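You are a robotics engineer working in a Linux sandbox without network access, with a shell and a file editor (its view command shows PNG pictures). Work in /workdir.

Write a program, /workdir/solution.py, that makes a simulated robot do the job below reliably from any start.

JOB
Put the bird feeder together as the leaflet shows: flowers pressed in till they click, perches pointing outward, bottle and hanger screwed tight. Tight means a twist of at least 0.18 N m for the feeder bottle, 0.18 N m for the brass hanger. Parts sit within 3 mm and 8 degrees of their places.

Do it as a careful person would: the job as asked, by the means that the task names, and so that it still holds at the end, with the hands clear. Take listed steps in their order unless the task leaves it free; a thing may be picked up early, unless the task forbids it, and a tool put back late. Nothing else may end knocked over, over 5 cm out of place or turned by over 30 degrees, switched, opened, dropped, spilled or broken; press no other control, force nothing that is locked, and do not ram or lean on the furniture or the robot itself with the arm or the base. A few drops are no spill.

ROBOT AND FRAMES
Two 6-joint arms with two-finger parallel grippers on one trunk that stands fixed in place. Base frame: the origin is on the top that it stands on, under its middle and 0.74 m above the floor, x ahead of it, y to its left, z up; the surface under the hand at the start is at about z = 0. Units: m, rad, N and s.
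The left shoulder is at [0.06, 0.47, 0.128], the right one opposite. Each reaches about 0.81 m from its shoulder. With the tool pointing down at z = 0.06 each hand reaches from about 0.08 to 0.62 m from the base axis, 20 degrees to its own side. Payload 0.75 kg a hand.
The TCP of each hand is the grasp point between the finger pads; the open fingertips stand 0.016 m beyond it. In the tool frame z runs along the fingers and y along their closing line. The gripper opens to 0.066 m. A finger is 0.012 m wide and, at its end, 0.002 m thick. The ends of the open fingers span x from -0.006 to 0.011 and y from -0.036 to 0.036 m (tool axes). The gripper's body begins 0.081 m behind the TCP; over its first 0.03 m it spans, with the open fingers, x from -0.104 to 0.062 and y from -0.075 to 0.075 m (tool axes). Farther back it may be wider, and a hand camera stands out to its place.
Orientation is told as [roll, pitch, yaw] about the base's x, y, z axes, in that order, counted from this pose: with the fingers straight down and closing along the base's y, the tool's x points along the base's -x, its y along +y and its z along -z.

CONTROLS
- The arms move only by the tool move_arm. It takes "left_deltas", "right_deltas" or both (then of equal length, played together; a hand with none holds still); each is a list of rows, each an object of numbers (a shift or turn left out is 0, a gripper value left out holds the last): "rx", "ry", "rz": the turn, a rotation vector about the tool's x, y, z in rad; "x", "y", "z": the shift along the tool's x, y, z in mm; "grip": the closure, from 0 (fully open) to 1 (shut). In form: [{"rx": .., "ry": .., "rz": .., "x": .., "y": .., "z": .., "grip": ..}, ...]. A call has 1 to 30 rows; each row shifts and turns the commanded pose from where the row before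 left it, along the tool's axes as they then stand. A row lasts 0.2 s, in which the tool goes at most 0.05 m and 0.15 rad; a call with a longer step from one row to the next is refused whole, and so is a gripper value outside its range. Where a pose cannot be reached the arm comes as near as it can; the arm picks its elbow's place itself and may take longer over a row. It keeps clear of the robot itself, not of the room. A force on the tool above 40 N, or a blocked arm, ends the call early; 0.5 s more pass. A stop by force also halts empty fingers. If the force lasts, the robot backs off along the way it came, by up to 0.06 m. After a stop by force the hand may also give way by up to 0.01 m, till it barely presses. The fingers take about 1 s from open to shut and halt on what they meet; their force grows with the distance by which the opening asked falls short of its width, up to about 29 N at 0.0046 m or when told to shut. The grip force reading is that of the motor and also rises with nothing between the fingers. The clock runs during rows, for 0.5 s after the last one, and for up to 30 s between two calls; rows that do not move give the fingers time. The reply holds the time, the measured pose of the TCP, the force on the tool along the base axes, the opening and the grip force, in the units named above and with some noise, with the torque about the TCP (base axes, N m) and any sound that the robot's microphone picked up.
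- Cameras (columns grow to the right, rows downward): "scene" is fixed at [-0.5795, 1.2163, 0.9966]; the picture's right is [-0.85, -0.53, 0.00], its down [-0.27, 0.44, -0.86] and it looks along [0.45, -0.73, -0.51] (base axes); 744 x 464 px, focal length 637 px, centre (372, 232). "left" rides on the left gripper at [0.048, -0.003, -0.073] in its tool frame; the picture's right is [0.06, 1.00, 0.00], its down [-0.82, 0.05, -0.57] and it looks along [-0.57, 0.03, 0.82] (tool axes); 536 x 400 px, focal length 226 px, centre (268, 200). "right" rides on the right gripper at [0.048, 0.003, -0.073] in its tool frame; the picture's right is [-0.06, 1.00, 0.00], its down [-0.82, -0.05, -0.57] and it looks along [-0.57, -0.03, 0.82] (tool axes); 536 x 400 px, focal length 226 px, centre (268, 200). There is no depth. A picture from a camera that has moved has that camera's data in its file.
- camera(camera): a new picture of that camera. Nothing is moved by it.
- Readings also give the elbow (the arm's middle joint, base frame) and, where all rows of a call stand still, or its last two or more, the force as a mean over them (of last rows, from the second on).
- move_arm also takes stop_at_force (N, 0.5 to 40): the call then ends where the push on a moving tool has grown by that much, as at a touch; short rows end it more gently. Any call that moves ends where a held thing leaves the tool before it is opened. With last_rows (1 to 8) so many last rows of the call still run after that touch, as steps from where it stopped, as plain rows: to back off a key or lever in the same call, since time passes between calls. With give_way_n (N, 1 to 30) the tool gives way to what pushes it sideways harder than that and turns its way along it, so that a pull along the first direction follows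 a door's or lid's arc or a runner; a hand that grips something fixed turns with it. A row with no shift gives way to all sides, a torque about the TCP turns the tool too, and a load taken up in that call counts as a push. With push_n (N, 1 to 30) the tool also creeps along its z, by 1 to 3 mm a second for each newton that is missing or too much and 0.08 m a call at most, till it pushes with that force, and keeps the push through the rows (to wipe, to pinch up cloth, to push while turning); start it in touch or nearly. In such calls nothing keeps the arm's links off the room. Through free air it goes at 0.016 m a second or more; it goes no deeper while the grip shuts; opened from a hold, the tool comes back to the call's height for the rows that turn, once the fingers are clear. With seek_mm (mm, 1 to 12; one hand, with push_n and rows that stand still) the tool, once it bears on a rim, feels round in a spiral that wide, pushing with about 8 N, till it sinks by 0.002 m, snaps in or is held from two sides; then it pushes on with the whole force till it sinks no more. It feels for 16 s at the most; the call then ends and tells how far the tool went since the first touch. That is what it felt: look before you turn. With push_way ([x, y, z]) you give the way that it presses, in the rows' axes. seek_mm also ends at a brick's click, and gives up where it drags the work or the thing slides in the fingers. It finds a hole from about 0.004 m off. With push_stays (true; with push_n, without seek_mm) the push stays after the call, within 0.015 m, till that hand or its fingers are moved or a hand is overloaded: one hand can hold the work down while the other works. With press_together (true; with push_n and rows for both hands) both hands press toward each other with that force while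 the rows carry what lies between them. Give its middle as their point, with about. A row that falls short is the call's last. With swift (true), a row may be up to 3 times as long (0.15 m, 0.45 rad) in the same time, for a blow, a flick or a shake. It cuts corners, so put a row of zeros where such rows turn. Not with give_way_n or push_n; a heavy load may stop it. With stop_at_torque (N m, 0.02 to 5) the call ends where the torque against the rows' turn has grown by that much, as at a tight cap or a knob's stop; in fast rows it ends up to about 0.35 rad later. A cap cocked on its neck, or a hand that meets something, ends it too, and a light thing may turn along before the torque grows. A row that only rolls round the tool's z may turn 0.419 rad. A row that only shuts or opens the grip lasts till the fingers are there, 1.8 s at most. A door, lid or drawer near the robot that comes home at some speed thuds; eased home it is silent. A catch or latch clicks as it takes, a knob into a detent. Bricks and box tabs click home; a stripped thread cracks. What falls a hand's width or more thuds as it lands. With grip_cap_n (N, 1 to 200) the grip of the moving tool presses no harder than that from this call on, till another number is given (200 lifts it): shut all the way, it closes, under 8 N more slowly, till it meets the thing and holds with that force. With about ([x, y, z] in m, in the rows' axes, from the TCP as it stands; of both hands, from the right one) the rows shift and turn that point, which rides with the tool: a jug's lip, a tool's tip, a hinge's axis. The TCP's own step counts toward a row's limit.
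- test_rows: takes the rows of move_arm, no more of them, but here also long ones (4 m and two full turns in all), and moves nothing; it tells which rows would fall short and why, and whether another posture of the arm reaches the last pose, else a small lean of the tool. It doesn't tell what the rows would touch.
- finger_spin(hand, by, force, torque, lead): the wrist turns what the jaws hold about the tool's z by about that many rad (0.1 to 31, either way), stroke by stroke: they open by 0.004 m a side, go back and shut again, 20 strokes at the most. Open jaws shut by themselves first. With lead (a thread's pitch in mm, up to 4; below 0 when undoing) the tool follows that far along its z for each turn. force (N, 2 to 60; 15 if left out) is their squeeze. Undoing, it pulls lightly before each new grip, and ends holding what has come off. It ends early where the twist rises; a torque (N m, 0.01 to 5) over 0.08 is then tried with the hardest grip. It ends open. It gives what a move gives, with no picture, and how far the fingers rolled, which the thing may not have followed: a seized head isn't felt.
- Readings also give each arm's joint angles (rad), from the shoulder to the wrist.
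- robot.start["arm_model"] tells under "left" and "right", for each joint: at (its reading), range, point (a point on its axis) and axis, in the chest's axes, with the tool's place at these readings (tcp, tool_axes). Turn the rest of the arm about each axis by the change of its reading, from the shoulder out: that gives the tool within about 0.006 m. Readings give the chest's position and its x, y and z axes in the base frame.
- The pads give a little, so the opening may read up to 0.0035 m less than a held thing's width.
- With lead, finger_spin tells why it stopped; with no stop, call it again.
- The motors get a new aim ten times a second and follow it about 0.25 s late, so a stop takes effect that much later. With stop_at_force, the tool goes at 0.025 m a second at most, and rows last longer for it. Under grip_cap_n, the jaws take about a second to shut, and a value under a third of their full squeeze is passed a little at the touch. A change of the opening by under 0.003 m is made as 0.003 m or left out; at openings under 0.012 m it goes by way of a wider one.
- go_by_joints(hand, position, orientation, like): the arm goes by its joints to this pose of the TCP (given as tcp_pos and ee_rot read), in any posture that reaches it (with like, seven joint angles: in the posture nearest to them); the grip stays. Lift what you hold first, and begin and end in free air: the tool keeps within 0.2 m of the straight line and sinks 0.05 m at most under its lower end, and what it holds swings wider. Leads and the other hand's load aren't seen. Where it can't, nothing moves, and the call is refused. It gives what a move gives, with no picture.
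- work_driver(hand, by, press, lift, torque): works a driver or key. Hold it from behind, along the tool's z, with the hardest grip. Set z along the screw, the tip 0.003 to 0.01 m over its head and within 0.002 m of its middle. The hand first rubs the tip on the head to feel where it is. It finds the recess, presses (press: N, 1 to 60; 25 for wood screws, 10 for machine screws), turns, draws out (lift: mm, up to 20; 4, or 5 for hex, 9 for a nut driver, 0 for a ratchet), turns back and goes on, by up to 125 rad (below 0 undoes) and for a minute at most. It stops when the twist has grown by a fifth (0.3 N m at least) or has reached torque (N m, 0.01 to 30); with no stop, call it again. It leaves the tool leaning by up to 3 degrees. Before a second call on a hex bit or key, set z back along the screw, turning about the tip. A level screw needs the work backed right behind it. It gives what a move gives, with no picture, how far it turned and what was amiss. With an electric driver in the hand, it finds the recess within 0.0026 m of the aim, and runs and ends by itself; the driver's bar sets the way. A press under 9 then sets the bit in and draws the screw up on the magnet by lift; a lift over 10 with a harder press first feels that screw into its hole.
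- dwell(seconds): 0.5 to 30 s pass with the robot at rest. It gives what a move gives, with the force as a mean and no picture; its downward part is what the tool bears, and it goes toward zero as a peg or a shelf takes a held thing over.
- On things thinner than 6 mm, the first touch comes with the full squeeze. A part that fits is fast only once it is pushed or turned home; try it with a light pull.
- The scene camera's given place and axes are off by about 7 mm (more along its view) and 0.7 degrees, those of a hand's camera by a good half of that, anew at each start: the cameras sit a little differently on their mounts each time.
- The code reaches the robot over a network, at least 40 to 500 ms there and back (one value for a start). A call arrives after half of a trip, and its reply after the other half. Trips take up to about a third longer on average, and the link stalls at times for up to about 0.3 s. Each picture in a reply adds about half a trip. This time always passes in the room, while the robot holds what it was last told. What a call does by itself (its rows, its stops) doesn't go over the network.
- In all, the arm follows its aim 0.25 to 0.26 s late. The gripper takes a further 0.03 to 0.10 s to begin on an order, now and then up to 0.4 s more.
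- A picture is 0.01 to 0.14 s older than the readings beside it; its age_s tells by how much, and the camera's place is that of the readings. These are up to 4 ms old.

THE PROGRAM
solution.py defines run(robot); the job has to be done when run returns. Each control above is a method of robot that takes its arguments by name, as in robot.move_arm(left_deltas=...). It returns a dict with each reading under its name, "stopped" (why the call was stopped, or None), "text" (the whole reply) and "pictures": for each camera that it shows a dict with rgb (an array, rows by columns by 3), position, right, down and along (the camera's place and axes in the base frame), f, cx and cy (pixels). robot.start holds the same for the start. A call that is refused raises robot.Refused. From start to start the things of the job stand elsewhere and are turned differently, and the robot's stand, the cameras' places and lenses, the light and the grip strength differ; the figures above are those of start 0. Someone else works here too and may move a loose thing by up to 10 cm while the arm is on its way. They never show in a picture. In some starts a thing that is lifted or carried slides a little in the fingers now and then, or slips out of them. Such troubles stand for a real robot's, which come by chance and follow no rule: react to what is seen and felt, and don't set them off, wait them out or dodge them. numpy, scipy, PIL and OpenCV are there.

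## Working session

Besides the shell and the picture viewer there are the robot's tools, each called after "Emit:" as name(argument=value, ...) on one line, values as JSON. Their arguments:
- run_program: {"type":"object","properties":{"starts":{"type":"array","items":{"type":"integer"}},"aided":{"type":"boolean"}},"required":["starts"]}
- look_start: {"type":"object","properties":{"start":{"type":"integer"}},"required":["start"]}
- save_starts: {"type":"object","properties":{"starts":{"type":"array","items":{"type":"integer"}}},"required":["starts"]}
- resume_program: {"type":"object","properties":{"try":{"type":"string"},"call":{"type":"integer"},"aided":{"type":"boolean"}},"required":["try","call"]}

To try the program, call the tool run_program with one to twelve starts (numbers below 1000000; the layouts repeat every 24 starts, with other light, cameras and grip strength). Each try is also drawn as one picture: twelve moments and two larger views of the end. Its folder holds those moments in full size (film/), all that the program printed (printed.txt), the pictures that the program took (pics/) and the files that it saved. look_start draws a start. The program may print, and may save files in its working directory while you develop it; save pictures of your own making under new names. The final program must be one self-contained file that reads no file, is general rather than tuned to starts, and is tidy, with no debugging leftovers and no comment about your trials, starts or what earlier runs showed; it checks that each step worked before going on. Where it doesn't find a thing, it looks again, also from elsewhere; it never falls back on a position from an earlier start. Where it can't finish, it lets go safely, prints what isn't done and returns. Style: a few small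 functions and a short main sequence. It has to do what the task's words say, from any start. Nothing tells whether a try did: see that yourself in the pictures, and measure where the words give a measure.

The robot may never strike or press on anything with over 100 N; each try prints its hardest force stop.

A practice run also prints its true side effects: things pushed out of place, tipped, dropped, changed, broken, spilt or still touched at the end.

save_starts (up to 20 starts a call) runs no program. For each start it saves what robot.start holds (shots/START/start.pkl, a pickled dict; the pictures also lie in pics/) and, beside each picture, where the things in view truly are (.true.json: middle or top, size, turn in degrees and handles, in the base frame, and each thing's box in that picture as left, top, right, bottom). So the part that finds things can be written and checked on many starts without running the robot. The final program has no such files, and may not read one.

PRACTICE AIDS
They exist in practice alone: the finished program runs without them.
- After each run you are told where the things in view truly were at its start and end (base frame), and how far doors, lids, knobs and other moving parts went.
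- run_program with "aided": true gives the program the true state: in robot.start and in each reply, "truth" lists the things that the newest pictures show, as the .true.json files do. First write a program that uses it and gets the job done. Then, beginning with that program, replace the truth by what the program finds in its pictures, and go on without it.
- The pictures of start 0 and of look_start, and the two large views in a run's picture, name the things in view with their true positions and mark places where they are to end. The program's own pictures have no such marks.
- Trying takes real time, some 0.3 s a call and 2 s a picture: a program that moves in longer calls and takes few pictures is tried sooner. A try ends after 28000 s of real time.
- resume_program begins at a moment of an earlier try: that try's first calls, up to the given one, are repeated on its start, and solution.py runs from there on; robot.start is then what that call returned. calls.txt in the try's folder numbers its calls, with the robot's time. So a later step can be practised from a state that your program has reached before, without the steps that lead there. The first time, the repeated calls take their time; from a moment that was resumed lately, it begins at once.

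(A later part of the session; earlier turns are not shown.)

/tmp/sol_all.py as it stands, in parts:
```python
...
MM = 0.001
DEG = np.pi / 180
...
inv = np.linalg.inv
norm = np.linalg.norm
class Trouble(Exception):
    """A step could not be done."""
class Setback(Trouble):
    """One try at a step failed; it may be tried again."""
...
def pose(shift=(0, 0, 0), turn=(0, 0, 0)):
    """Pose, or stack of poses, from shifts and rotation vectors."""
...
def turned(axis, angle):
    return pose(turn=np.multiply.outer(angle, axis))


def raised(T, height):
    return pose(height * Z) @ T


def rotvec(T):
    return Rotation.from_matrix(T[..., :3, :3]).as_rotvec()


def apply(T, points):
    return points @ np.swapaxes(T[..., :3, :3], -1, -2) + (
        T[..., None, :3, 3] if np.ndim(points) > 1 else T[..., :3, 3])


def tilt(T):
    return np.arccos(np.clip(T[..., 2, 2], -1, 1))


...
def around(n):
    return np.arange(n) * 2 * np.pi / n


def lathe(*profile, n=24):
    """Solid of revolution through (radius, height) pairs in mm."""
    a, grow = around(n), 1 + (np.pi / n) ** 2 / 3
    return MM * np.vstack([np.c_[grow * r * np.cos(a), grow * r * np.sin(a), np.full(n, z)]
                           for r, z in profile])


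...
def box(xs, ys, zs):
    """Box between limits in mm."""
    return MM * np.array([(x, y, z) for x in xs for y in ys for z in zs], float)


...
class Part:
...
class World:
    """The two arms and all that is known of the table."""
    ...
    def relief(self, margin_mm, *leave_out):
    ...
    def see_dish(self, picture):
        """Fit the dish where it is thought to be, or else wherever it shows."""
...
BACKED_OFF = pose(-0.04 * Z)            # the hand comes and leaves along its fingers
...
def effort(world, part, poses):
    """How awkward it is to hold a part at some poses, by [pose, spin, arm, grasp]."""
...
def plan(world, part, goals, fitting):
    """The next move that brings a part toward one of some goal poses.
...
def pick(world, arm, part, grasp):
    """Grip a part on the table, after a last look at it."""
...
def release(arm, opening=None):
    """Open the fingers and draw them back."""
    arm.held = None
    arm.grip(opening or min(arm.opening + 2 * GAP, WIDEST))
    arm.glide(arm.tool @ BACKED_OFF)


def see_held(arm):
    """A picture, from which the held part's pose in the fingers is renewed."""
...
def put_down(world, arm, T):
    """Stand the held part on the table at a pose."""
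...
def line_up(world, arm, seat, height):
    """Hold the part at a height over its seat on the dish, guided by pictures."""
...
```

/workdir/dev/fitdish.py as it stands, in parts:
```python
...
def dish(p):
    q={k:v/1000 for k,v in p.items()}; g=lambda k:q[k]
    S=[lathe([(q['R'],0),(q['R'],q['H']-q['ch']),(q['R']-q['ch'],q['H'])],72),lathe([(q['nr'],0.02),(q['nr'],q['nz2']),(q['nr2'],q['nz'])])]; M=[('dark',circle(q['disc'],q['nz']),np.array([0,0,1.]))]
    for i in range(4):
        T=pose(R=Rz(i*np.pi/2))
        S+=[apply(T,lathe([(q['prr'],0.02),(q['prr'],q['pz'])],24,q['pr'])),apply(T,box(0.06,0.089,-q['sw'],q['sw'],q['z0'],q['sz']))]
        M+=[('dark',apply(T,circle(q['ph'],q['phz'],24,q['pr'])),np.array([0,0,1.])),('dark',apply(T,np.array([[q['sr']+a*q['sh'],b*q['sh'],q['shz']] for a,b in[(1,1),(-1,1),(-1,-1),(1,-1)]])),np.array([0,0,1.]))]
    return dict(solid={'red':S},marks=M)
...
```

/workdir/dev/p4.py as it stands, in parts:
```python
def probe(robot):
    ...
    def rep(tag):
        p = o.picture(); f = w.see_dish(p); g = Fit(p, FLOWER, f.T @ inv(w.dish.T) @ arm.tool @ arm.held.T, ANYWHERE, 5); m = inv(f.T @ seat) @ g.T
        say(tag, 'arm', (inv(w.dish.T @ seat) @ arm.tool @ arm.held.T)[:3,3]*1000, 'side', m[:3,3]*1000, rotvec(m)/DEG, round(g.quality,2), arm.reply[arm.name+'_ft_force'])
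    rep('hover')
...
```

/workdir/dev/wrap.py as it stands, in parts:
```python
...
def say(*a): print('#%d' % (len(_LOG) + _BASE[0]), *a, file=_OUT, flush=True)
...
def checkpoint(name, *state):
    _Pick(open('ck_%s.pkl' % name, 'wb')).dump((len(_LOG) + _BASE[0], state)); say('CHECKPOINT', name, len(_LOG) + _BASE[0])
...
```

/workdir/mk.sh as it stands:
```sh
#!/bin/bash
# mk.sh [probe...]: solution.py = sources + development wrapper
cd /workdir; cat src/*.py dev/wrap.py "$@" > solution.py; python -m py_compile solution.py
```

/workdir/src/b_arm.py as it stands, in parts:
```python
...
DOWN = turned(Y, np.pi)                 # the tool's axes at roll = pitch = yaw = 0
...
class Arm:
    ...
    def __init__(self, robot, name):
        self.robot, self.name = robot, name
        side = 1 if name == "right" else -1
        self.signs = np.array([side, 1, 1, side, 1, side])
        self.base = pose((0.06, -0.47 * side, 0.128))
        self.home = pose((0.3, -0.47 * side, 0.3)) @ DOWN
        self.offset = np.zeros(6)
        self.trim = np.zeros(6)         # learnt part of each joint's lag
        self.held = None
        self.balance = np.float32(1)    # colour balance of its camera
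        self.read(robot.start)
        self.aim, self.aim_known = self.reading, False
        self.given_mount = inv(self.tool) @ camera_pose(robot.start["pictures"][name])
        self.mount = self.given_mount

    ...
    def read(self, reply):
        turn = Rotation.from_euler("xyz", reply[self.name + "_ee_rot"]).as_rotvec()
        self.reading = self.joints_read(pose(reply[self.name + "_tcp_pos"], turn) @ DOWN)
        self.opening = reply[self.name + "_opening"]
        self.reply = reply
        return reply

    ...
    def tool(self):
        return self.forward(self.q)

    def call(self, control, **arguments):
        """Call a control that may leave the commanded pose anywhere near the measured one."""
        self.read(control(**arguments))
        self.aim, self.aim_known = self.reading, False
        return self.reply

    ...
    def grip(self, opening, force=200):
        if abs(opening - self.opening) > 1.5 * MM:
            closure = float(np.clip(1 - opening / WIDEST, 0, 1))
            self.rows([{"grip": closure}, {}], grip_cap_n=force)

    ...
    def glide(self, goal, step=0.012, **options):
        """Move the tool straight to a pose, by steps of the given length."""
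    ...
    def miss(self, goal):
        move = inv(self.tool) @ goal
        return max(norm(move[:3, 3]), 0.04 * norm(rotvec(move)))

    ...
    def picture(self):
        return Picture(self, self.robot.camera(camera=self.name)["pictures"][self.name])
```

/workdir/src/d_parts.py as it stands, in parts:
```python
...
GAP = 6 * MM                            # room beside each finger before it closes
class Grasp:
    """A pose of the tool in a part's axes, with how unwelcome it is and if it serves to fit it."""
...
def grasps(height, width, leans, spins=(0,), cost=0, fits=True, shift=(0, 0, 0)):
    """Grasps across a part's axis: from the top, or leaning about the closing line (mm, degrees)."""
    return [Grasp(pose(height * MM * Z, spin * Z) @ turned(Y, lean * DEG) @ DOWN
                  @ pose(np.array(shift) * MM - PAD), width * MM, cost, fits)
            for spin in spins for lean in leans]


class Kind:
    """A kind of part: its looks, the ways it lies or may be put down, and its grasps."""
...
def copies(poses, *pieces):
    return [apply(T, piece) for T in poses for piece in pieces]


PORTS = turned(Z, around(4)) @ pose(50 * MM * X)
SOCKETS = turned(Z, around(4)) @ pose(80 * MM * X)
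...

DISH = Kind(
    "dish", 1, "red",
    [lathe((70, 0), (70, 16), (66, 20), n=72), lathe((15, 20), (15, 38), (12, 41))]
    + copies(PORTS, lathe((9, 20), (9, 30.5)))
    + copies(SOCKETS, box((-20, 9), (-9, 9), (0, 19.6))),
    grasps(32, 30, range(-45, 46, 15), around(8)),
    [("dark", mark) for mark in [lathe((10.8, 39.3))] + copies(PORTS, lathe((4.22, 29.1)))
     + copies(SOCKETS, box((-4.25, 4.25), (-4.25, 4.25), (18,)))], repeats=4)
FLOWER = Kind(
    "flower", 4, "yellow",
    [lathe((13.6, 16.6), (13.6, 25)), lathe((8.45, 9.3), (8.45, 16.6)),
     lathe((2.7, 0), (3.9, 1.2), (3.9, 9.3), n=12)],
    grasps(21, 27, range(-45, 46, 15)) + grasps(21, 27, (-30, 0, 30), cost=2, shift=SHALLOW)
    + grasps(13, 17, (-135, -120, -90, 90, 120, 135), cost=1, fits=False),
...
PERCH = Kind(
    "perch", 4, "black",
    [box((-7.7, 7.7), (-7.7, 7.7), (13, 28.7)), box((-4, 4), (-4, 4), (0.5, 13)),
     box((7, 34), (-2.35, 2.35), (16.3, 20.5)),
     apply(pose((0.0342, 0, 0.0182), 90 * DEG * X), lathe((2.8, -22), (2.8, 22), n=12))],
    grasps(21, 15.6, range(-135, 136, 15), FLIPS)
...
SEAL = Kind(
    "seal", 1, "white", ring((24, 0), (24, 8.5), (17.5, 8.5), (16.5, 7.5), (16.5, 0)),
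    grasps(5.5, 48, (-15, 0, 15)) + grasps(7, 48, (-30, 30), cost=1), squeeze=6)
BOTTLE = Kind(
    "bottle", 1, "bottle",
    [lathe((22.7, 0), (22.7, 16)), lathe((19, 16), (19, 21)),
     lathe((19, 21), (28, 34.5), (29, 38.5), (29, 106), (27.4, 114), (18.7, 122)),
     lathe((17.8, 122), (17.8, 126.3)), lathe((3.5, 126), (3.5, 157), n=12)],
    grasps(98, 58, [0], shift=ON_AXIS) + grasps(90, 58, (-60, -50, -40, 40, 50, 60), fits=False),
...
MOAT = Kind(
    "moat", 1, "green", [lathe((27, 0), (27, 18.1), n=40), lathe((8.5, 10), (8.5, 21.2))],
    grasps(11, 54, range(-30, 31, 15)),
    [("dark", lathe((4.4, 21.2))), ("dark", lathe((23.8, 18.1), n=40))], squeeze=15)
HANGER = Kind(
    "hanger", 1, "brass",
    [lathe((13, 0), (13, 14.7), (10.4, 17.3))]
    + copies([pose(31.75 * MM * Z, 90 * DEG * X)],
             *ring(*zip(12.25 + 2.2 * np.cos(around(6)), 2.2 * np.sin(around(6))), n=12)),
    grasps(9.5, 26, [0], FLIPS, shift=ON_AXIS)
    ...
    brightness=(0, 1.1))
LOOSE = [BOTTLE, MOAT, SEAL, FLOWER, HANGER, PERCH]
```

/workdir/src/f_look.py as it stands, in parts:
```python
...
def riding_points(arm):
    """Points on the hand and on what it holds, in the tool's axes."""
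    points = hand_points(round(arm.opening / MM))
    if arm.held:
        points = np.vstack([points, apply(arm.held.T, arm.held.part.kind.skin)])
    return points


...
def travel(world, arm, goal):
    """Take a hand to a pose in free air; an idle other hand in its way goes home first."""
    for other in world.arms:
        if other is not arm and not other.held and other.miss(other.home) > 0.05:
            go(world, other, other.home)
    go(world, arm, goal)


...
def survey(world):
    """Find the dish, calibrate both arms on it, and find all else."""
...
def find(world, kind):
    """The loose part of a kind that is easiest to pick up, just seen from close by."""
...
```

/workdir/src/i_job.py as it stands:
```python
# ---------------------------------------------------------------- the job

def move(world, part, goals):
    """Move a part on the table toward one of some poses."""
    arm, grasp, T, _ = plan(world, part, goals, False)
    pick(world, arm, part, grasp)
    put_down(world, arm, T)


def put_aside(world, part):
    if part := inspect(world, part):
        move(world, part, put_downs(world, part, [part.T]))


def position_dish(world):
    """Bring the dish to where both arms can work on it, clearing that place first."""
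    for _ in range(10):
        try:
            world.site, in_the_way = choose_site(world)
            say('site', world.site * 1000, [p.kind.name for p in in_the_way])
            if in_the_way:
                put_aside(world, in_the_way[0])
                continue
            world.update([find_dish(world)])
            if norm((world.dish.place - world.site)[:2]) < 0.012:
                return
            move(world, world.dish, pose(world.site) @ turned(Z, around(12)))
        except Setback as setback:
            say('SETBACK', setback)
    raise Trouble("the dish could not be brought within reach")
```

```bash
cd /workdir; python - <<'EOF'
p='/workdir/src/d_parts.py'; s=open(p).read()
i=s.index('DISH = Kind('); j=s.index('FLOWER = Kind(')
s=s[:i]+'''DISH = Kind(
    "dish", 1, "red",
    [lathe((65, 0), (70, 11.5), (70, 20.3), (65.8, 25), n=72), lathe((15, 25), (15, 42), (13, 44))]
    + copies(PORTS, lathe((9, 25), (9, 35.5)))
    + copies(SOCKETS, box((-20, 9), (-9, 9), (5.7, 24.6))),
    grasps(37, 31, range(-45, 46, 15), around(8)),
    [("dark", mark) for mark in [lathe((10.55, 44))] + copies(PORTS, lathe((4.22, 34.1)))
     + copies(SOCKETS, box((-4.25, 4.25), (-4.25, 4.25), (23,)))], repeats=4)
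'''+s[j:]
s=s.replace('''LOOSE = [''','''BRACE = Kind(       # a spot on the dish where shut fingertips hold it down
    "spot", 1, "red", [box((-1, 1), (-1, 1), (0, 1))],
    [Grasp(turned(Z, spin * DEG) @ turned(Y, lean * DEG) @ DOWN @ pose((0.002, 0, -0.0164)),
           -2 * GAP, (spin / 45) ** 2 + (45 - lean) / 5, True)
     for spin in (-30, -15, 0, 15, 30) for lean in (37, 45)], repeats=1)
LOOSE = [''')
open(p,'w').write(s)

p='/workdir/src/b_arm.py'; s=open(p).read()
s=s.replace("        self.held = None\n","        self.held, self.bracing = None, False\n")
s=s.replace('''        self.aim, self.aim_known = self.reading, False
        return self.reply
''','''        self.aim, self.aim_known = self.reading, False
        return self.reply["text"]
''')
open(p,'w').write(s)
p='/workdir/src/f_look.py'; s=open(p).read()
s=s.replace("if other is not arm and not other.held and other.miss(other.home) > 0.05:","if other is not arm and not (other.held or other.bracing) and other.miss(other.home) > 0.05:")
open(p,'w').write(s)
EOF
cat > src/i_fit.py <<'EOF'
# ---------------------------------------------------------------- putting parts on the dish

def seek(arm, force):
    """Feel for the hole under the held part and push it in; gives the reply's text."""
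    way = (-arm.tool[2, :3]).tolist()
    return arm.call(arm.robot.move_arm, **{arm.name + "_deltas": [{}] * 5},
                    push_n=force, seek_mm=4, push_way=way)


def lower(world, arm, seat, height, step=0.002):
    arm.glide(world.dish.T @ raised(seat, height) @ inv(arm.held.T), step)
    say('lower', height, (inv(world.dish.T @ seat) @ arm.tool @ arm.held.T)[:3, 3] * 1000, arm.reply[arm.name + '_ft_force'])


def height_over(world, arm, seat):
    """How far the held part is above its seat, as a picture shows it."""
    if fit := world.see_dish(see_held(arm)):
        world.dish.T = fit.T
    m = inv(world.dish.T @ seat) @ arm.held.part.T
    say('over', m[:3, 3] * 1000, rotvec(m) / DEG)
    return m[2, 3]


def press_in(world, arm, seat):
    line_up(world, arm, seat, 0.013)
    lower(world, arm, seat, 0.004)
    seek(arm, 25)
    height_over(world, arm, seat)
    release(arm)


def plug_in(world, arm, seat):
    line_up(world, arm, seat, 0.017)
    lower(world, arm, seat, 0.006)
    seek(arm, 12)
    height_over(world, arm, seat)
    release(arm)


def slip_over(world, arm, seat, height):
    line_up(world, arm, seat, height)
    lower(world, arm, seat, -0.001)
    height_over(world, arm, seat)
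    release(arm)


def brace(world, arm):
    """Hold the dish down with the shut fingertips of a hand."""
    spots = world.dish.T @ turned(Z, around(4) + 45 * DEG) @ pose((0.055, 0, 0.025))
    own_side = 4 * spots[:, 1, 0] * np.sign(arm.base[1, 3])
    costs = effort(world, Part(BRACE, None), spots)[:, 0, world.arms.index(arm)] - own_side[:, None]
    costs[own_side < 1] = np.inf
    if costs.min() == np.inf:
        raise Trouble("the dish cannot be held down")
    i, k = np.unravel_index(costs.argmin(), costs.shape)
    goal = spots[i] @ BRACE.grasps[k].T
    arm.grip(0)
    travel(world, arm, raised(goal, 0.02))
    arm.bracing = True
    arm.glide(raised(goal, -0.012), 0.003)
    say('brace', costs[i, k], (arm.tool - goal)[:3, 3] * 1000, arm.reply[arm.name + '_ft_force'])


def unbrace(arm):
    arm.glide(raised(arm.tool, 0.015), 0.005)
    arm.glide(arm.tool @ BACKED_OFF)
    arm.bracing = False


def park(world, arm):
    """Take a held part to the arm's own side, low over the table."""
    T = arm.tool
    T[:2, 3] = 0.28, 0.3 * np.sign(arm.base[1, 3])
    clearance = world.relief(10, arm.held.part).clearance(apply(T, riding_points(arm)))
    if abs(arm.tool[1, 3] - T[1, 3]) > 0.08:
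        travel(world, arm, raised(T, 0.025 - clearance))


EOF
mv src/i_job.py src/j_job.py
cat >> src/j_job.py <<'EOF'
SEATS = {
    FLOWER: raised(PORTS, 26.2 * MM),
    PERCH: raised(SOCKETS, 11.6 * MM),
    SEAL: pose([25 * MM * Z]),
    BOTTLE: pose([33 * MM * Z]),
    MOAT: pose([159 * MM * Z]),
    HANGER: pose(180 * MM * Z, np.outer(around(12), Z)),
}


def fetch(world, kind):
    """Take a part of a kind in a grip that serves to fit it; gives the arm and the seat."""
    taken = [T[:3, 3] for fitted, T in world.fitted if fitted is kind]
    seats = np.array([T for T in SEATS[kind] if all(norm(T[:3, 3] - place) > 0.01 for place in taken)])
    for _ in range(5):
        part = find(world, kind)
        arm, grasp, T, final = plan(world, part, world.dish.T @ seats, True)
        say('plan', kind.name, part.place * 1000, round(tilt(part.T) / DEG), arm.name, 'tilts', round(180 - tilt(part.T @ grasp.T) / DEG), round(180 - tilt(T @ grasp.T) / DEG), final, T[:3, 3] * 1000)
        pick(world, arm, part, grasp)
        if final is not None:
            return arm, inv(world.dish.T) @ T
        put_down(world, arm, T)
    raise Setback(f"the {kind.name} could not be got into the right grip")


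EOF
cat > dev/p5.py <<'EOF'

def done(w, part, seat):
    w.loose.remove(part); w.fitted.append((part.kind, seat))
def probe(robot):
    w = World(robot); survey(w); checkpoint('survey', w)
    position_dish(w); checkpoint('dish', w)
    for n, (kind, f) in enumerate([(FLOWER, press_in)] * 4 + [(PERCH, plug_in)] * 4 + [(SEAL, lambda *a: slip_over(*a, 0.024))]):
        arm, seat = fetch(w, kind); part = arm.held.part; checkpoint('held%d' % n, w, arm, seat)
        f(w, arm, seat); done(w, part, seat); arm.picture(); checkpoint('done%d' % n, w)
    arm, seat = fetch(w, BOTTLE); checkpoint('bottle', w, arm, seat)
EOF
./mk.sh dev/p5.py
```

```text
(no output)
```

Emit:
run_program(starts=[0], aided=true)

```text
start 0: the program ran to its end; ended at 726 s after 337 calls; force stops 0; side effects: feeder perch2 is still touched; picture: runs/014_start0/film.png
truly, at the start (base frame, m): feeder dish middle [0.391, -0.032, 0.022], turned 87.0 degrees; black perch middle [0.173, -0.101, 0.008], turned -60.0 degrees; black perch middle [0.284, -0.468, 0.008], turned -101.0 degrees; black perch middle [0.497, -0.359, 0.008], turned -51.0 degrees; white seal middle [0.378, 0.235, 0.005], turned -176.0 degrees; green ant moat middle [0.401, 0.117, 0.011], turned 24.0 degrees; yellow flower middle [0.218, 0.056, 0.013], turned 154.0 degrees; yellow flower middle [0.251, -0.002, 0.013], turned 140.0 degrees; yellow flower middle [0.324, 0.301, 0.013], turned 66.0 degrees; yellow flower middle [0.263, 0.15, 0.013], turned -31.0 degrees; feeder bottle middle [0.41, 0.36, 0.029], turned 89.0 degrees; brass hanger middle [0.494, -0.238, 0.009], turned -93.0 degrees; perch holder middle [0.33, -0.235, 0.009], turned -90.0 degrees; flower holder middle [0.207, 0.198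, 0.008], turned -68.0 degrees; leaflet middle [0.698, 0.086, 0.133], turned -77.0 degrees
truly, at the end (base frame, m): feeder dish middle [0.229, -0.014, 0.022], turned -59.0 degrees; black perch middle [0.18, 0.067, 0.025], turned 121.0 degrees; black perch middle [0.31, 0.039, 0.047], turned 35.0 degrees; black perch middle [0.148, -0.064, 0.025], turned -149.0 degrees; black perch middle [0.279, -0.095, 0.025], turned -57.0 degrees; white seal middle [0.378, 0.235, 0.005], turned -176.0 degrees; green ant moat middle [0.401, 0.117, 0.011], turned 24.0 degrees; yellow flower middle [0.119, 0.108, 0.013], turned 152.0 degrees; yellow flower middle [0.272, 0.012, 0.039], turned -129.0 degrees; yellow flower middle [0.256, -0.057, 0.039], turned 57.0 degrees; yellow flower middle [0.187, -0.04, 0.039], turned -75.0 degrees; feeder bottle middle [0.41, 0.36, 0.029], turned 89.0 degrees; flower holder middle [0.207, 0.198, 0.008], turned -68.0 degrees; perch holder middle [0.33, -0.235, 0.009], turned -90.0 degrees; leaflet middle [0.698, 0.086, 0.133], turned -77.0 degrees
Traceback (most recent call last):
  File "solution.py", line 1443, in run
    try: globals().get('probe', _run)(r)
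         ~~~~~~~~~~~~~~~~~~~~~~~~~~~~^^^
  File "solution.py", line 1465, in probe
    f(w, arm, seat); done(w, part, seat); arm.picture(); checkpoint('done%d' % n, w)
    ~^^^^^^^^^^^^^^
  File "solution.py", line 1293, in plug_in
    line_up(world, arm, seat, 0.017)
    ~~~~~~~^^^^^^^^^^^^^^^^^^^^^^^^^
  File "solution.py", line 1249, in line_up
    raise Setback("the dish is not where it was")
<run_path>.Setback: the dish is not where it was

calls 337 pics 75 t 726.2 cpu 63
```

```bash
cd /workdir; grep -v "STOP\|CHECK" runs/014_start0/out.txt | cut -c1-170
```

```text
#56 site [230. -10.   0.] ['flower', 'flower', 'perch']
#65 pick flower left miss [-1.12  0.08 -0.19] q 0.6 open 0.0266 28.7
#68 held flower [0.6  0.68 0.27] [-0.08  3.73 -0.12] q 0.61 48 open 0.0266
#70 put [2.36 0.73 1.51] [-0.7, -1.1, 3.1]
#72 site [230. -10.   0.] ['flower', 'perch']
#83 pick flower left miss [ 0.74  0.96 -0.61] q 0.62 open 0.0263 29.2
#87 held flower [0.89 0.51 0.02] [0.08 1.54 0.05] q 0.66 51 open 0.0263
#89 put [ 1.83 -0.29  1.37] [1.6, -1.7, 6.1]
#91 site [230. -10.   0.] ['perch']
#103 pick perch right miss [ 2.11 -0.26  0.79] q 0.78 open 0.0148 29.1
#107 held perch [-0.64 -0.51  1.85] [ 0.65 -2.04 -0.36] q 0.84 68 open 0.0148
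#109 put [-1.38 -3.41 -2.05] [-0.1, 3.5, 0.4]
#111 site [230. -10.   0.] []
#125 pick dish right miss [ 1.26 -0.5  -0.49] q 0.88 open 0.0314 29.3
#129 held dish [-0.29 -0.4   0.32] [0.   0.19 0.07] q 0.74 371 open 0.0314
#131 put [-0.35 -1.64 -0.19] [-0.5, -6.0, -1.7]
#133 site [230. -10.   0.] []
#140 plan flower [322.7  303.37  13.07] 0 left tilts 15 15 3 [204.55  34.28  25.99]
#149 pick flower left miss [-0.97  0.19 -1.19] q 0.62 open 0.0263 28.9
#152 held flower [ 0.66  0.55 -0.82] [0.26 2.57 0.11] q 0.63 50 open 0.0263
#152 dish [-0.81 -0.78 -0.33] [ 0.07 -0.18 -0.18] 0.85 249
#161 lined [-0.28 -0.87 -0.17]
#162 lower 0.004 [ 1.99 -0.45 11.47] [1.5, -7.4, 8.3]
#163    TEXT move_arm the left tool went since the first touch: [-0.0036, 0.0013, -0.006]
#164 held flower [ 1.41 -0.06 -5.13] [0.4  2.24 0.04] q 0.58 47 open 0.0263
#164 over [-0.24 -3.58 10.19] [-0.33  0.42 -0.19]
#171 plan flower [326.19 127.41  13.18] 0 left tilts 15 15 2 [273.04  16.97  26.42]
#177 pick flower left miss [-1.25  0.49 -0.03] q 0.59 open 0.0263 28.8
#180 held flower [ 0.26  0.61 -1.09] [0.31 0.82 0.63] q 0.63 51 open 0.0263
#180 dish [ 0.29 -0.08 -0.45] [-0.85 -0.45  0.03] 0.85 242
#187 lined [ 0.3  -0.14 -0.97]
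#188 lower 0.004 [-0.19  0.73  6.93] [0.7, -3.3, 2.2]
#189    TEXT move_arm the left tool went since the first touch: [-0.0003, -0.003, -0.0055]
#189    TEXT move_arm heard: snap
#189    TEXT move_arm stopped in row 5 (left hand): it sank and bears again, or is held from two sides; the commanded pose is now the measured one
#190 held flower [ 1.22  0.11 -1.36] [ 0.13  7.62 -0.04] q 0.63 51 open 0.0263
#190 over [-1.09  0.45  2.96] [1.06 6.49 0.92]
#197 plan flower [260.38 151.39  13.3 ] 0 left tilts 0 0 0 [186.86 -33.76  26.07]
#204 pick flower left miss [ 1.34 -0.02 -0.81] q 0.62 open 0.0266 28.9
#207 held flower [ 1.21  0.43 -0.96] [-0.01  0.89  0.05] q 0.57 42 open 0.0266
#207 dish [ 0.01 -0.17 -0.36] [0.1  0.12 0.03] 0.71 166
#210 lined [-0.28 -0.21  1.01]
#211 lower 0.004 [-1.24 -0.59  6.9 ] [1.4, -4.7, 3.2]
#212    TEXT move_arm the left tool went since the first touch: [-0.0009, -0.0042, -0.0071]
#212    TEXT move_arm heard: snap
#212    TEXT move_arm stopped in row 5 (left hand): it sank and bears again, or is held from two sides; the commanded pose is now the measured one
#213 held flower [-0.37  0.02 -2.29] [-0.2  -0.22 -0.  ] q 0.55 41 open 0.0263
#213 over [-2.04 -0.69  1.78] [-1.78  0.41 -2.85]
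#220 plan flower [221.12  92.12   9.72] 57 right tilts 29 30 0 [256.09 -54.09  25.38]
#229 pick flower right miss [-0.63  1.63  0.35] q 0.57 open 0.0263 29.4
#232 held flower [ 0.47 -0.27 -0.03] [-0.1   0.34  0.01] q 0.58 49 open 0.0263
#232 dish [1.01 0.72 0.67] [0.1  0.14 0.24] 0.84 169
#238 lined [0.48 0.42 1.31]
#239 lower 0.004 [ 2.54 -2.81 11.59] [1.8, 16.5, 11.5]
#240    TEXT move_arm the right tool went since the first touch: [-0.0004, -0.0029, -0.0117]
#240    TEXT move_arm heard: snap
#240    TEXT move_arm stopped in row 5 (right hand): it sank and bears again, or is held from two sides; the commanded pose is now the measured one
#241 held flower [ 1.   -0.15 -1.83] [-0.22 -0.18 -0.37] q 0.56 47 open 0.0263
#241 over [ 0.43 -0.57  2.12] [-2.19 -0.78  0.18]
#249 plan perch [  69.1  -259.1     8.21] 25 right tilts 25 0 0 [161.72 -54.95  11.83]
#258 pick perch right miss [-0.82  0.06 -0.2 ] q 0.61 open 0.0148 28.8
#261 held perch [-0.6  -0.02  1.48] [0.41 1.14 0.38] q 0.68 61 open 0.0148
#261 dish [-0.03  0.13  0.12] [-0.24  0.12 -0.26] 0.86 83
#265 lined [ 0.43 -0.42 -0.11]
#266 lower 0.006 [-0.78 -0.58 10.08] [0.6, 7.6, 4.0]
#267    TEXT move_arm the right tool went since the first touch: [0.0011, 0.0003, -0.0103]
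#267    TEXT move_arm stopped in row 5 (right hand): it sank and bears again, or is held from two sides; the commanded pose is now the measured one
#268 held perch [-0.35 -0.09  0.14] [-0.4  -0.87 -0.03] q 0.67 60 open 0.0148
#268 over [-1.93 -0.38 -0.15] [-0.88 -0.36 -0.13]
#275 plan perch [ 493.1  -358.56    7.87] 26 right tilts 26 0 0 [271.86 -80.27  11.35]
#283 pick perch right miss [-0.71 -1.09  0.9 ] q 0.74 open 0.0148 29.0
#286 held perch [-0.43 -0.4   1.06] [-0.4  -1.06  0.18] q 0.68 61 open 0.0148
#286 dish [-1.62  1.22  0.35] [-0.49 -0.59 -0.94] 0.79 78
#288 lined [-0.03 -0.61 -0.93]
#289 lower 0.006 [-0.57  0.98  9.58] [-0.9, -0.7, 0.8]
#290    TEXT move_arm the right tool went since the first touch: [-0.001, -0.0012, -0.0118]
#290    TEXT move_arm stopped in row 5 (right hand): it sank and bears again, or is held from two sides; the commanded pose is now the measured one
#291 held perch [-0.16 -0.12  0.12] [ 0.53 -0.44 -0.81] q 0.67 62 open 0.0148
#291 over [ 0.03  1.35 -2.44] [ 0.97 -0.05  0.84]
#298 plan perch [ 146.71 -166.53    8.1 ] 25 right tilts 25 1 1 [190.42  55.92  13.6 ]
#307 pick perch right miss [ 1.32 -0.57 -0.54] q 0.72 open 0.0148 29.3
#311 held perch [-1.89 -0.34  1.04] [-0.34 -0.7  -0.05] q 0.76 68 open 0.0148
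#311 dish [ 3.65 -1.23 -0.45] [0.28 0.14 3.23] 0.88 94
#313 lined [-0.01  0.33  0.26]
#314 lower 0.006 [ 1.2  -0.95  7.6 ] [0.3, 3.7, -1.3]
#315    TEXT move_arm the right tool went since the first touch: [0.0002, 0.0038, -0.0118]
#315    TEXT move_arm stopped in row 5 (right hand): it sank and bears again, or is held from two sides; the commanded pose is now the measured one
#316 held perch [ 0.15 -0.13 -0.57] [-0.77  3.31  0.39] q 0.67 57 open 0.0148
#316 over [ 2.83 -2.96 -4.52] [ 1.29  3.36 -0.37]
#323 plan perch [ 279.61 -468.59    8.09] 26 right tilts 11 15 0 [293.94  31.65  11.51]
#333 pick perch right miss [ 0.5   0.66 -0.43] q 0.76 open 0.0148 28.7
#337 held perch [ 0.09 -0.54  1.8 ] [-0.33 -1.   -0.29] q 0.59 48 open 0.0148
#337 Traceback (most recent call last):
  File "solution.py", line 1443, in run
    try: globals().get('probe', _run)(r)
         ~~~~~~~~~~~~~~~~~~~~~~~~~~~~^^^
  File "solution.py", line 1465, in probe
    f(w, arm, seat); done(w, part, seat); arm.picture(); checkpoint('done%d' % n, w)
    ~^^^^^^^^^^^^^^
  File "solution.py", line 1293, in plug_in
    line_up(world, arm, seat, 0.017)
    ~~~~~~~^^^^^^^^^^^^^^^^^^^^^^^^^
  File "solution.py", line 1249, in line_up
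    raise Setback("the dish is not where it was")
<run_path>.Setback: the dish is not where it was
```

```bash
cd /workdir && ls && wc -l src/*.py && cat src/a_geom.py src/b_arm.py
```

```text
__pycache__
dev
mk.sh
pics
runs
shots
solution.py
src
start0
summ.py
v.png
v1.png
v2.png
v3.png
v_bottle.png
v_flower.png
v_hanger.png
v_moat.png
v_perch.png
v_seal.png
  102 src/a_geom.py
  190 src/b_arm.py
  189 src/c_vision.py
  126 src/d_parts.py
  256 src/e_world.py
  208 src/f_look.py
   96 src/g_plan.py
   93 src/h_handle.py
   78 src/i_fit.py
   57 src/j_job.py
 1395 total
"""Put the bird feeder together with two arms, guided by their hand cameras.

Poses are 4x4 matrices in the base frame; shapes are lists of convex point sets.
"""
import copy
import functools
import itertools

import cv2
import numpy as np
from scipy.optimize import least_squares
from scipy.spatial import ConvexHull
from scipy.spatial.transform import Rotation

MM = 0.001
DEG = np.pi / 180
X, Y, Z = np.eye(3)
inv = np.linalg.inv
norm = np.linalg.norm


class Trouble(Exception):
    """A step could not be done."""


class Setback(Trouble):
    """One try at a step failed; it may be tried again."""


class Blocked(Setback):
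    """A part cannot be gripped or brought to its goal as things lie."""


# ---------------------------------------------------------------- geometry

def pose(shift=(0, 0, 0), turn=(0, 0, 0)):
    """Pose, or stack of poses, from shifts and rotation vectors."""
    shift, turn = np.broadcast_arrays(np.asarray(shift, float), np.asarray(turn, float))
    T = np.zeros(shift.shape[:-1] + (4, 4))
    R = Rotation.from_rotvec(turn.reshape(-1, 3).copy()).as_matrix()
    T[..., :3, :3], T[..., :3, 3], T[..., 3, 3] = R.reshape(T[..., :3, :3].shape), shift, 1
    return T


def turned(axis, angle):
    return pose(turn=np.multiply.outer(angle, axis))


def raised(T, height):
    return pose(height * Z) @ T


def rotvec(T):
    return Rotation.from_matrix(T[..., :3, :3]).as_rotvec()


def apply(T, points):
    return points @ np.swapaxes(T[..., :3, :3], -1, -2) + (
        T[..., None, :3, 3] if np.ndim(points) > 1 else T[..., :3, 3])


def tilt(T):
    return np.arccos(np.clip(T[..., 2, 2], -1, 1))


def ramp(x, zero, one):
    return np.clip((x - zero) / (one - zero), 0, 1)


def around(n):
    return np.arange(n) * 2 * np.pi / n


def lathe(*profile, n=24):
    """Solid of revolution through (radius, height) pairs in mm."""
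    a, grow = around(n), 1 + (np.pi / n) ** 2 / 3
    return MM * np.vstack([np.c_[grow * r * np.cos(a), grow * r * np.sin(a), np.full(n, z)]
                           for r, z in profile])


def ring(*profile, n=24):
    rims = lathe(*profile, n=n).reshape(-1, n, 3)
    return [rims[:, [i - 1, i]].reshape(-1, 3) for i in range(n)]


def box(xs, ys, zs):
    """Box between limits in mm."""
    return MM * np.array([(x, y, z) for x in xs for y in ys for z in zs], float)


def skin(pieces, spacing):
    """Points spread over the surface of a shape."""
    points = []
    for piece in pieces:
        for corners in piece[ConvexHull(piece).simplices]:
            n = int(norm(corners - np.roll(corners, 1, 0), axis=1).max() / spacing * 2) + 1
            mix = [(i, j, n - i - j) for i in range(n + 1) for j in range(n + 1 - i)]
            points.append(np.array(mix) / n @ corners)
    points = np.vstack(pieces + points)
    return points[np.unique(np.round(points / spacing), axis=0, return_index=True)[1]]


# ---------------------------------------------------------------- arms

DOWN = turned(Y, np.pi)                 # the tool's axes at roll = pitch = yaw = 0
UPPER_ARM = np.array([0.05955, 0, 0.3])
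FOREARM, HAND = 0.3, 0.1998
LOWEST = np.array([-2.9, -1.7, 0.1, -2.6, 0.25, -2.9])
HIGHEST = np.array([2.9, 1.15, 2.9, 2.6, 2.1, 2.9])
STRETCH = 0.598                         # farthest the wrist is sent from the shoulder
SLIP = np.array([2, 3, 4, 5, 5, 5]) * 0.001     # the least that each joint moves by
WIDEST = 0.066


def finger(side, opening):
    """One finger in the tool's axes: its blade and its root."""
    blade = MM * np.array([(-2, 0, 16.4), (9, 0, 16.4), (-2, 2, 16.4), (9, 2, 16.4),
                           (19, 5, -38), (19, 26, -38), (-21, 5, -38), (-21, 26, -38)])
    root = box((-26, 26), (6, 34), (-60, -38))
    return [(piece + Y * opening / 2) * (1, side, 1) for piece in (blade, root)]


def chain(q):
    """Poses of the elbow, the wrist and the TCP from the shoulder, for joint angles q."""
    q = np.moveaxis(q, -1, 0)
    elbow = (turned(Z, q[0]) @ turned(Y, q[1]) @ pose(UPPER_ARM) @ turned(Y, q[2] - np.pi / 2))
    wrist = elbow @ pose(FOREARM * X) @ turned(X, q[3]) @ turned(Y, q[4])
    return elbow, wrist, wrist @ turned(X, q[5]) @ pose(HAND * X, np.pi / 2 * Y)


def lag(q, way):
    """How far the soft joints rest from their aim after moving the given way."""
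    elbow, wrist, tool = chain(q)
    lever = [(T[..., :2, 3] * np.stack([np.cos(q[..., 0]), np.sin(q[..., 0])], -1)).sum(-1)
             for T in (elbow, wrist, tool)]
    load = 7.0 * lever[0] + 6.4 * lever[1] + 3.2 * lever[2]
    sag, band = np.zeros(q.shape), np.zeros(q.shape) + (3, 7.5, 7, 3.5, 4, 3.5)
    sag[..., 1], sag[..., 2] = 3.9 + 2.95 * load, 8
    band[..., 1] += 1.95 * np.abs(load)
    return 0.001 * (sag - way * band)


class Arm:
    """One arm. Its readings are off by constant joint offsets, which calibrate() finds."""

    def __init__(self, robot, name):
        self.robot, self.name = robot, name
        side = 1 if name == "right" else -1
        self.signs = np.array([side, 1, 1, side, 1, side])
        self.base = pose((0.06, -0.47 * side, 0.128))
        self.home = pose((0.3, -0.47 * side, 0.3)) @ DOWN
        self.offset = np.zeros(6)
        self.trim = np.zeros(6)         # learnt part of each joint's lag
        self.held, self.bracing = None, False
        self.balance = np.float32(1)    # colour balance of its camera
        self.read(robot.start)
        self.aim, self.aim_known = self.reading, False
        self.given_mount = inv(self.tool) @ camera_pose(robot.start["pictures"][name])
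        self.mount = self.given_mount

    def forward(self, q):
        return self.base @ chain(q)[2]

    def inverse(self, T):
        """Joint angles for tool poses, and how far within the arm's limits they lie."""
        wrist = T[..., :3, 3] - HAND * T[..., :3, 2] - self.base[:3, 3]
        span, upper = norm(wrist, axis=-1), norm(UPPER_ARM)
        kink = np.arctan2(UPPER_ARM[0], UPPER_ARM[2])
        d = np.clip(span, 0.05, STRETCH + 0.006)
        q0 = np.arctan2(wrist[..., 1], wrist[..., 0])
        q1 = (np.arccos(wrist[..., 2] / span) - kink
              - np.arccos((upper ** 2 + d ** 2 - FOREARM ** 2) / (2 * upper * d)))
        q2 = kink + np.arccos((d ** 2 - upper ** 2 - FOREARM ** 2) / (2 * upper * FOREARM))
        M = turned(Y, np.pi / 2 - q1 - q2) @ turned(Z, -q0) @ T @ turned(Y, -np.pi / 2)
        q = np.stack([q0, q1, q2, np.arctan2(M[..., 1, 0], -M[..., 2, 0]),
                      np.arccos(np.clip(M[..., 0, 0], -1, 1)),
                      np.arctan2(M[..., 0, 1], M[..., 0, 2])], -1)
        room = np.minimum(q - LOWEST, HIGHEST - q).min(-1)
        return q, np.minimum(room, 10 * np.minimum(STRETCH - span, span - 0.17))

    def joints_read(self, T):
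        return self.inverse(T)[0]

    def read(self, reply):
        turn = Rotation.from_euler("xyz", reply[self.name + "_ee_rot"]).as_rotvec()
        self.reading = self.joints_read(pose(reply[self.name + "_tcp_pos"], turn) @ DOWN)
        self.opening = reply[self.name + "_opening"]
        self.reply = reply
        return reply

    @property
    def q(self):
        return self.reading + self.offset

    @property
    def tool(self):
        return self.forward(self.q)

    def call(self, control, **arguments):
        """Call a control that may leave the commanded pose anywhere near the measured one."""
        self.read(control(**arguments))
        self.aim, self.aim_known = self.reading, False
        return self.reply["text"]

    def rows(self, rows, **options):
        return self.read(self.robot.move_arm(**{self.name + "_deltas": rows}, **options))

    def grip(self, opening, force=200):
        if abs(opening - self.opening) > 1.5 * MM:
            closure = float(np.clip(1 - opening / WIDEST, 0, 1))
            self.rows([{"grip": closure}, {}], grip_cap_n=force)

    def play(self, aims, **options):
        """Command a series of joint readings; False if the move was stopped."""
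        rows = []
        for aim in aims:
            for n in itertools.count(2):
                poses = self.forward(np.linspace(self.aim, aim, n))
                steps = inv(poses[:-1]) @ poses[1:]
                shifts, turns = steps[:, :3, 3] / MM, rotvec(steps)
                if norm(shifts, axis=1).max() < 48 and norm(turns, axis=1).max() < 0.145:
                    break
            rows += [dict(zip(("x", "y", "z", "rx", "ry", "rz"), values))
                     for values in np.c_[shifts, turns].tolist()]
            self.aim = aim
        rows.append({})
        for i in range(0, len(rows), 30):
            if self.rows(rows[i:i + 30], **options)["stopped"]:
                self.aim, self.aim_known = self.reading, False
                return False
        return True

    def follow(self, path, boost=0.0, **options):
        """Move through true joint angles, leading each joint by its lag, and let it rest."""
        way = np.clip(np.diff(path, axis=0, prepend=[self.q]) / 0.0004, -1, 1)
        path, way = np.vstack([path, path[-1], path[-1]]), np.vstack([way, way[-1], 0 * way[-1]])
        return self.play(path - self.offset - lag(path, way) - self.trim + way * boost, **options)

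    def glide(self, goal, step=0.012, **options):
        """Move the tool straight to a pose, by steps of the given length."""
        start = self.tool
        move = inv(start) @ goal
        n = int(max(norm(move[:3, 3]), 0.2 * norm(rotvec(move))) / step) + 1
        t = np.arange(1, n + 1)[:, None] / n
        path = self.inverse(start @ pose(t * move[:3, 3], t * rotvec(move)))[0]
        return self.follow(np.clip(path, LOWEST - 0.1, HIGHEST + 0.08), **options)

    def miss(self, goal):
        move = inv(self.tool) @ goal
        return max(norm(move[:3, 3]), 0.04 * norm(rotvec(move)))

    def jacobian(self):
        """Shift and turn of the tool, in the base's axes, for a small move of each joint."""
        tool, moved = self.tool, self.forward(self.q + 1e-4 * np.eye(6))
        return np.c_[(moved - tool)[:, :3, 3], rotvec(moved @ inv(tool))].T / 1e-4

    def settle(self, goal, aside=1.2 * MM, above=1.5 * MM, tries=8):
        """Nudge the tool onto a pose. The joints slip in jumps, so as few as possible move."""
        scale = 1 / np.array([aside, aside, above, 0.02, 0.02, 0.02])
        boost = np.zeros(6)
        for _ in range(tries):
            q, tool = self.q, self.tool
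            error = scale * np.r_[(goal - tool)[:3, 3], rotvec(goal @ inv(tool))]
            if max(norm(error[:2]), *np.abs(error[2:])) < 1:
                return True
            J, choices = scale[:, None] * self.jacobian(), []
            for used in list(itertools.product((0, 1), repeat=6))[1:]:
                step = np.linalg.lstsq(J * used, error, rcond=None)[0] * used
                step = np.sign(step) * np.maximum(np.abs(step), SLIP)
                choices.append((norm(error - J @ step) ** 2 + norm(J * used * SLIP * 0.7) ** 2, step))
            step = min(choices, key=lambda choice: choice[0])[1]
            self.follow(q + step[None], boost)
            stuck = np.abs(self.q - q) < 0.3 * np.abs(step)
            boost = np.where(stuck, boost + 0.002, 0)
            self.trim += 0.25 * np.clip(self.q - q - step, -0.01, 0.01) * ~stuck
        return False

    def jump(self, q):
        """Go by the joints, which also makes the commanded pose known."""
        aim = q - self.offset - lag(q, np.clip((q - self.q) / 0.01, -1, 1))
        T = self.forward(aim)
        angles = Rotation.from_matrix((T @ DOWN)[:3, :3]).as_euler("xyz")
        self.read(self.robot.go_by_joints(
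            hand=self.name, position=T[:3, 3].tolist(), orientation=angles.tolist(),
            like=np.insert(aim * self.signs, 2, 0).tolist()))
        self.aim_known = not self.reply["stopped"]
        self.aim = aim if self.aim_known else self.reading

    def picture(self):
        return Picture(self, self.robot.camera(camera=self.name)["pictures"][self.name])
```

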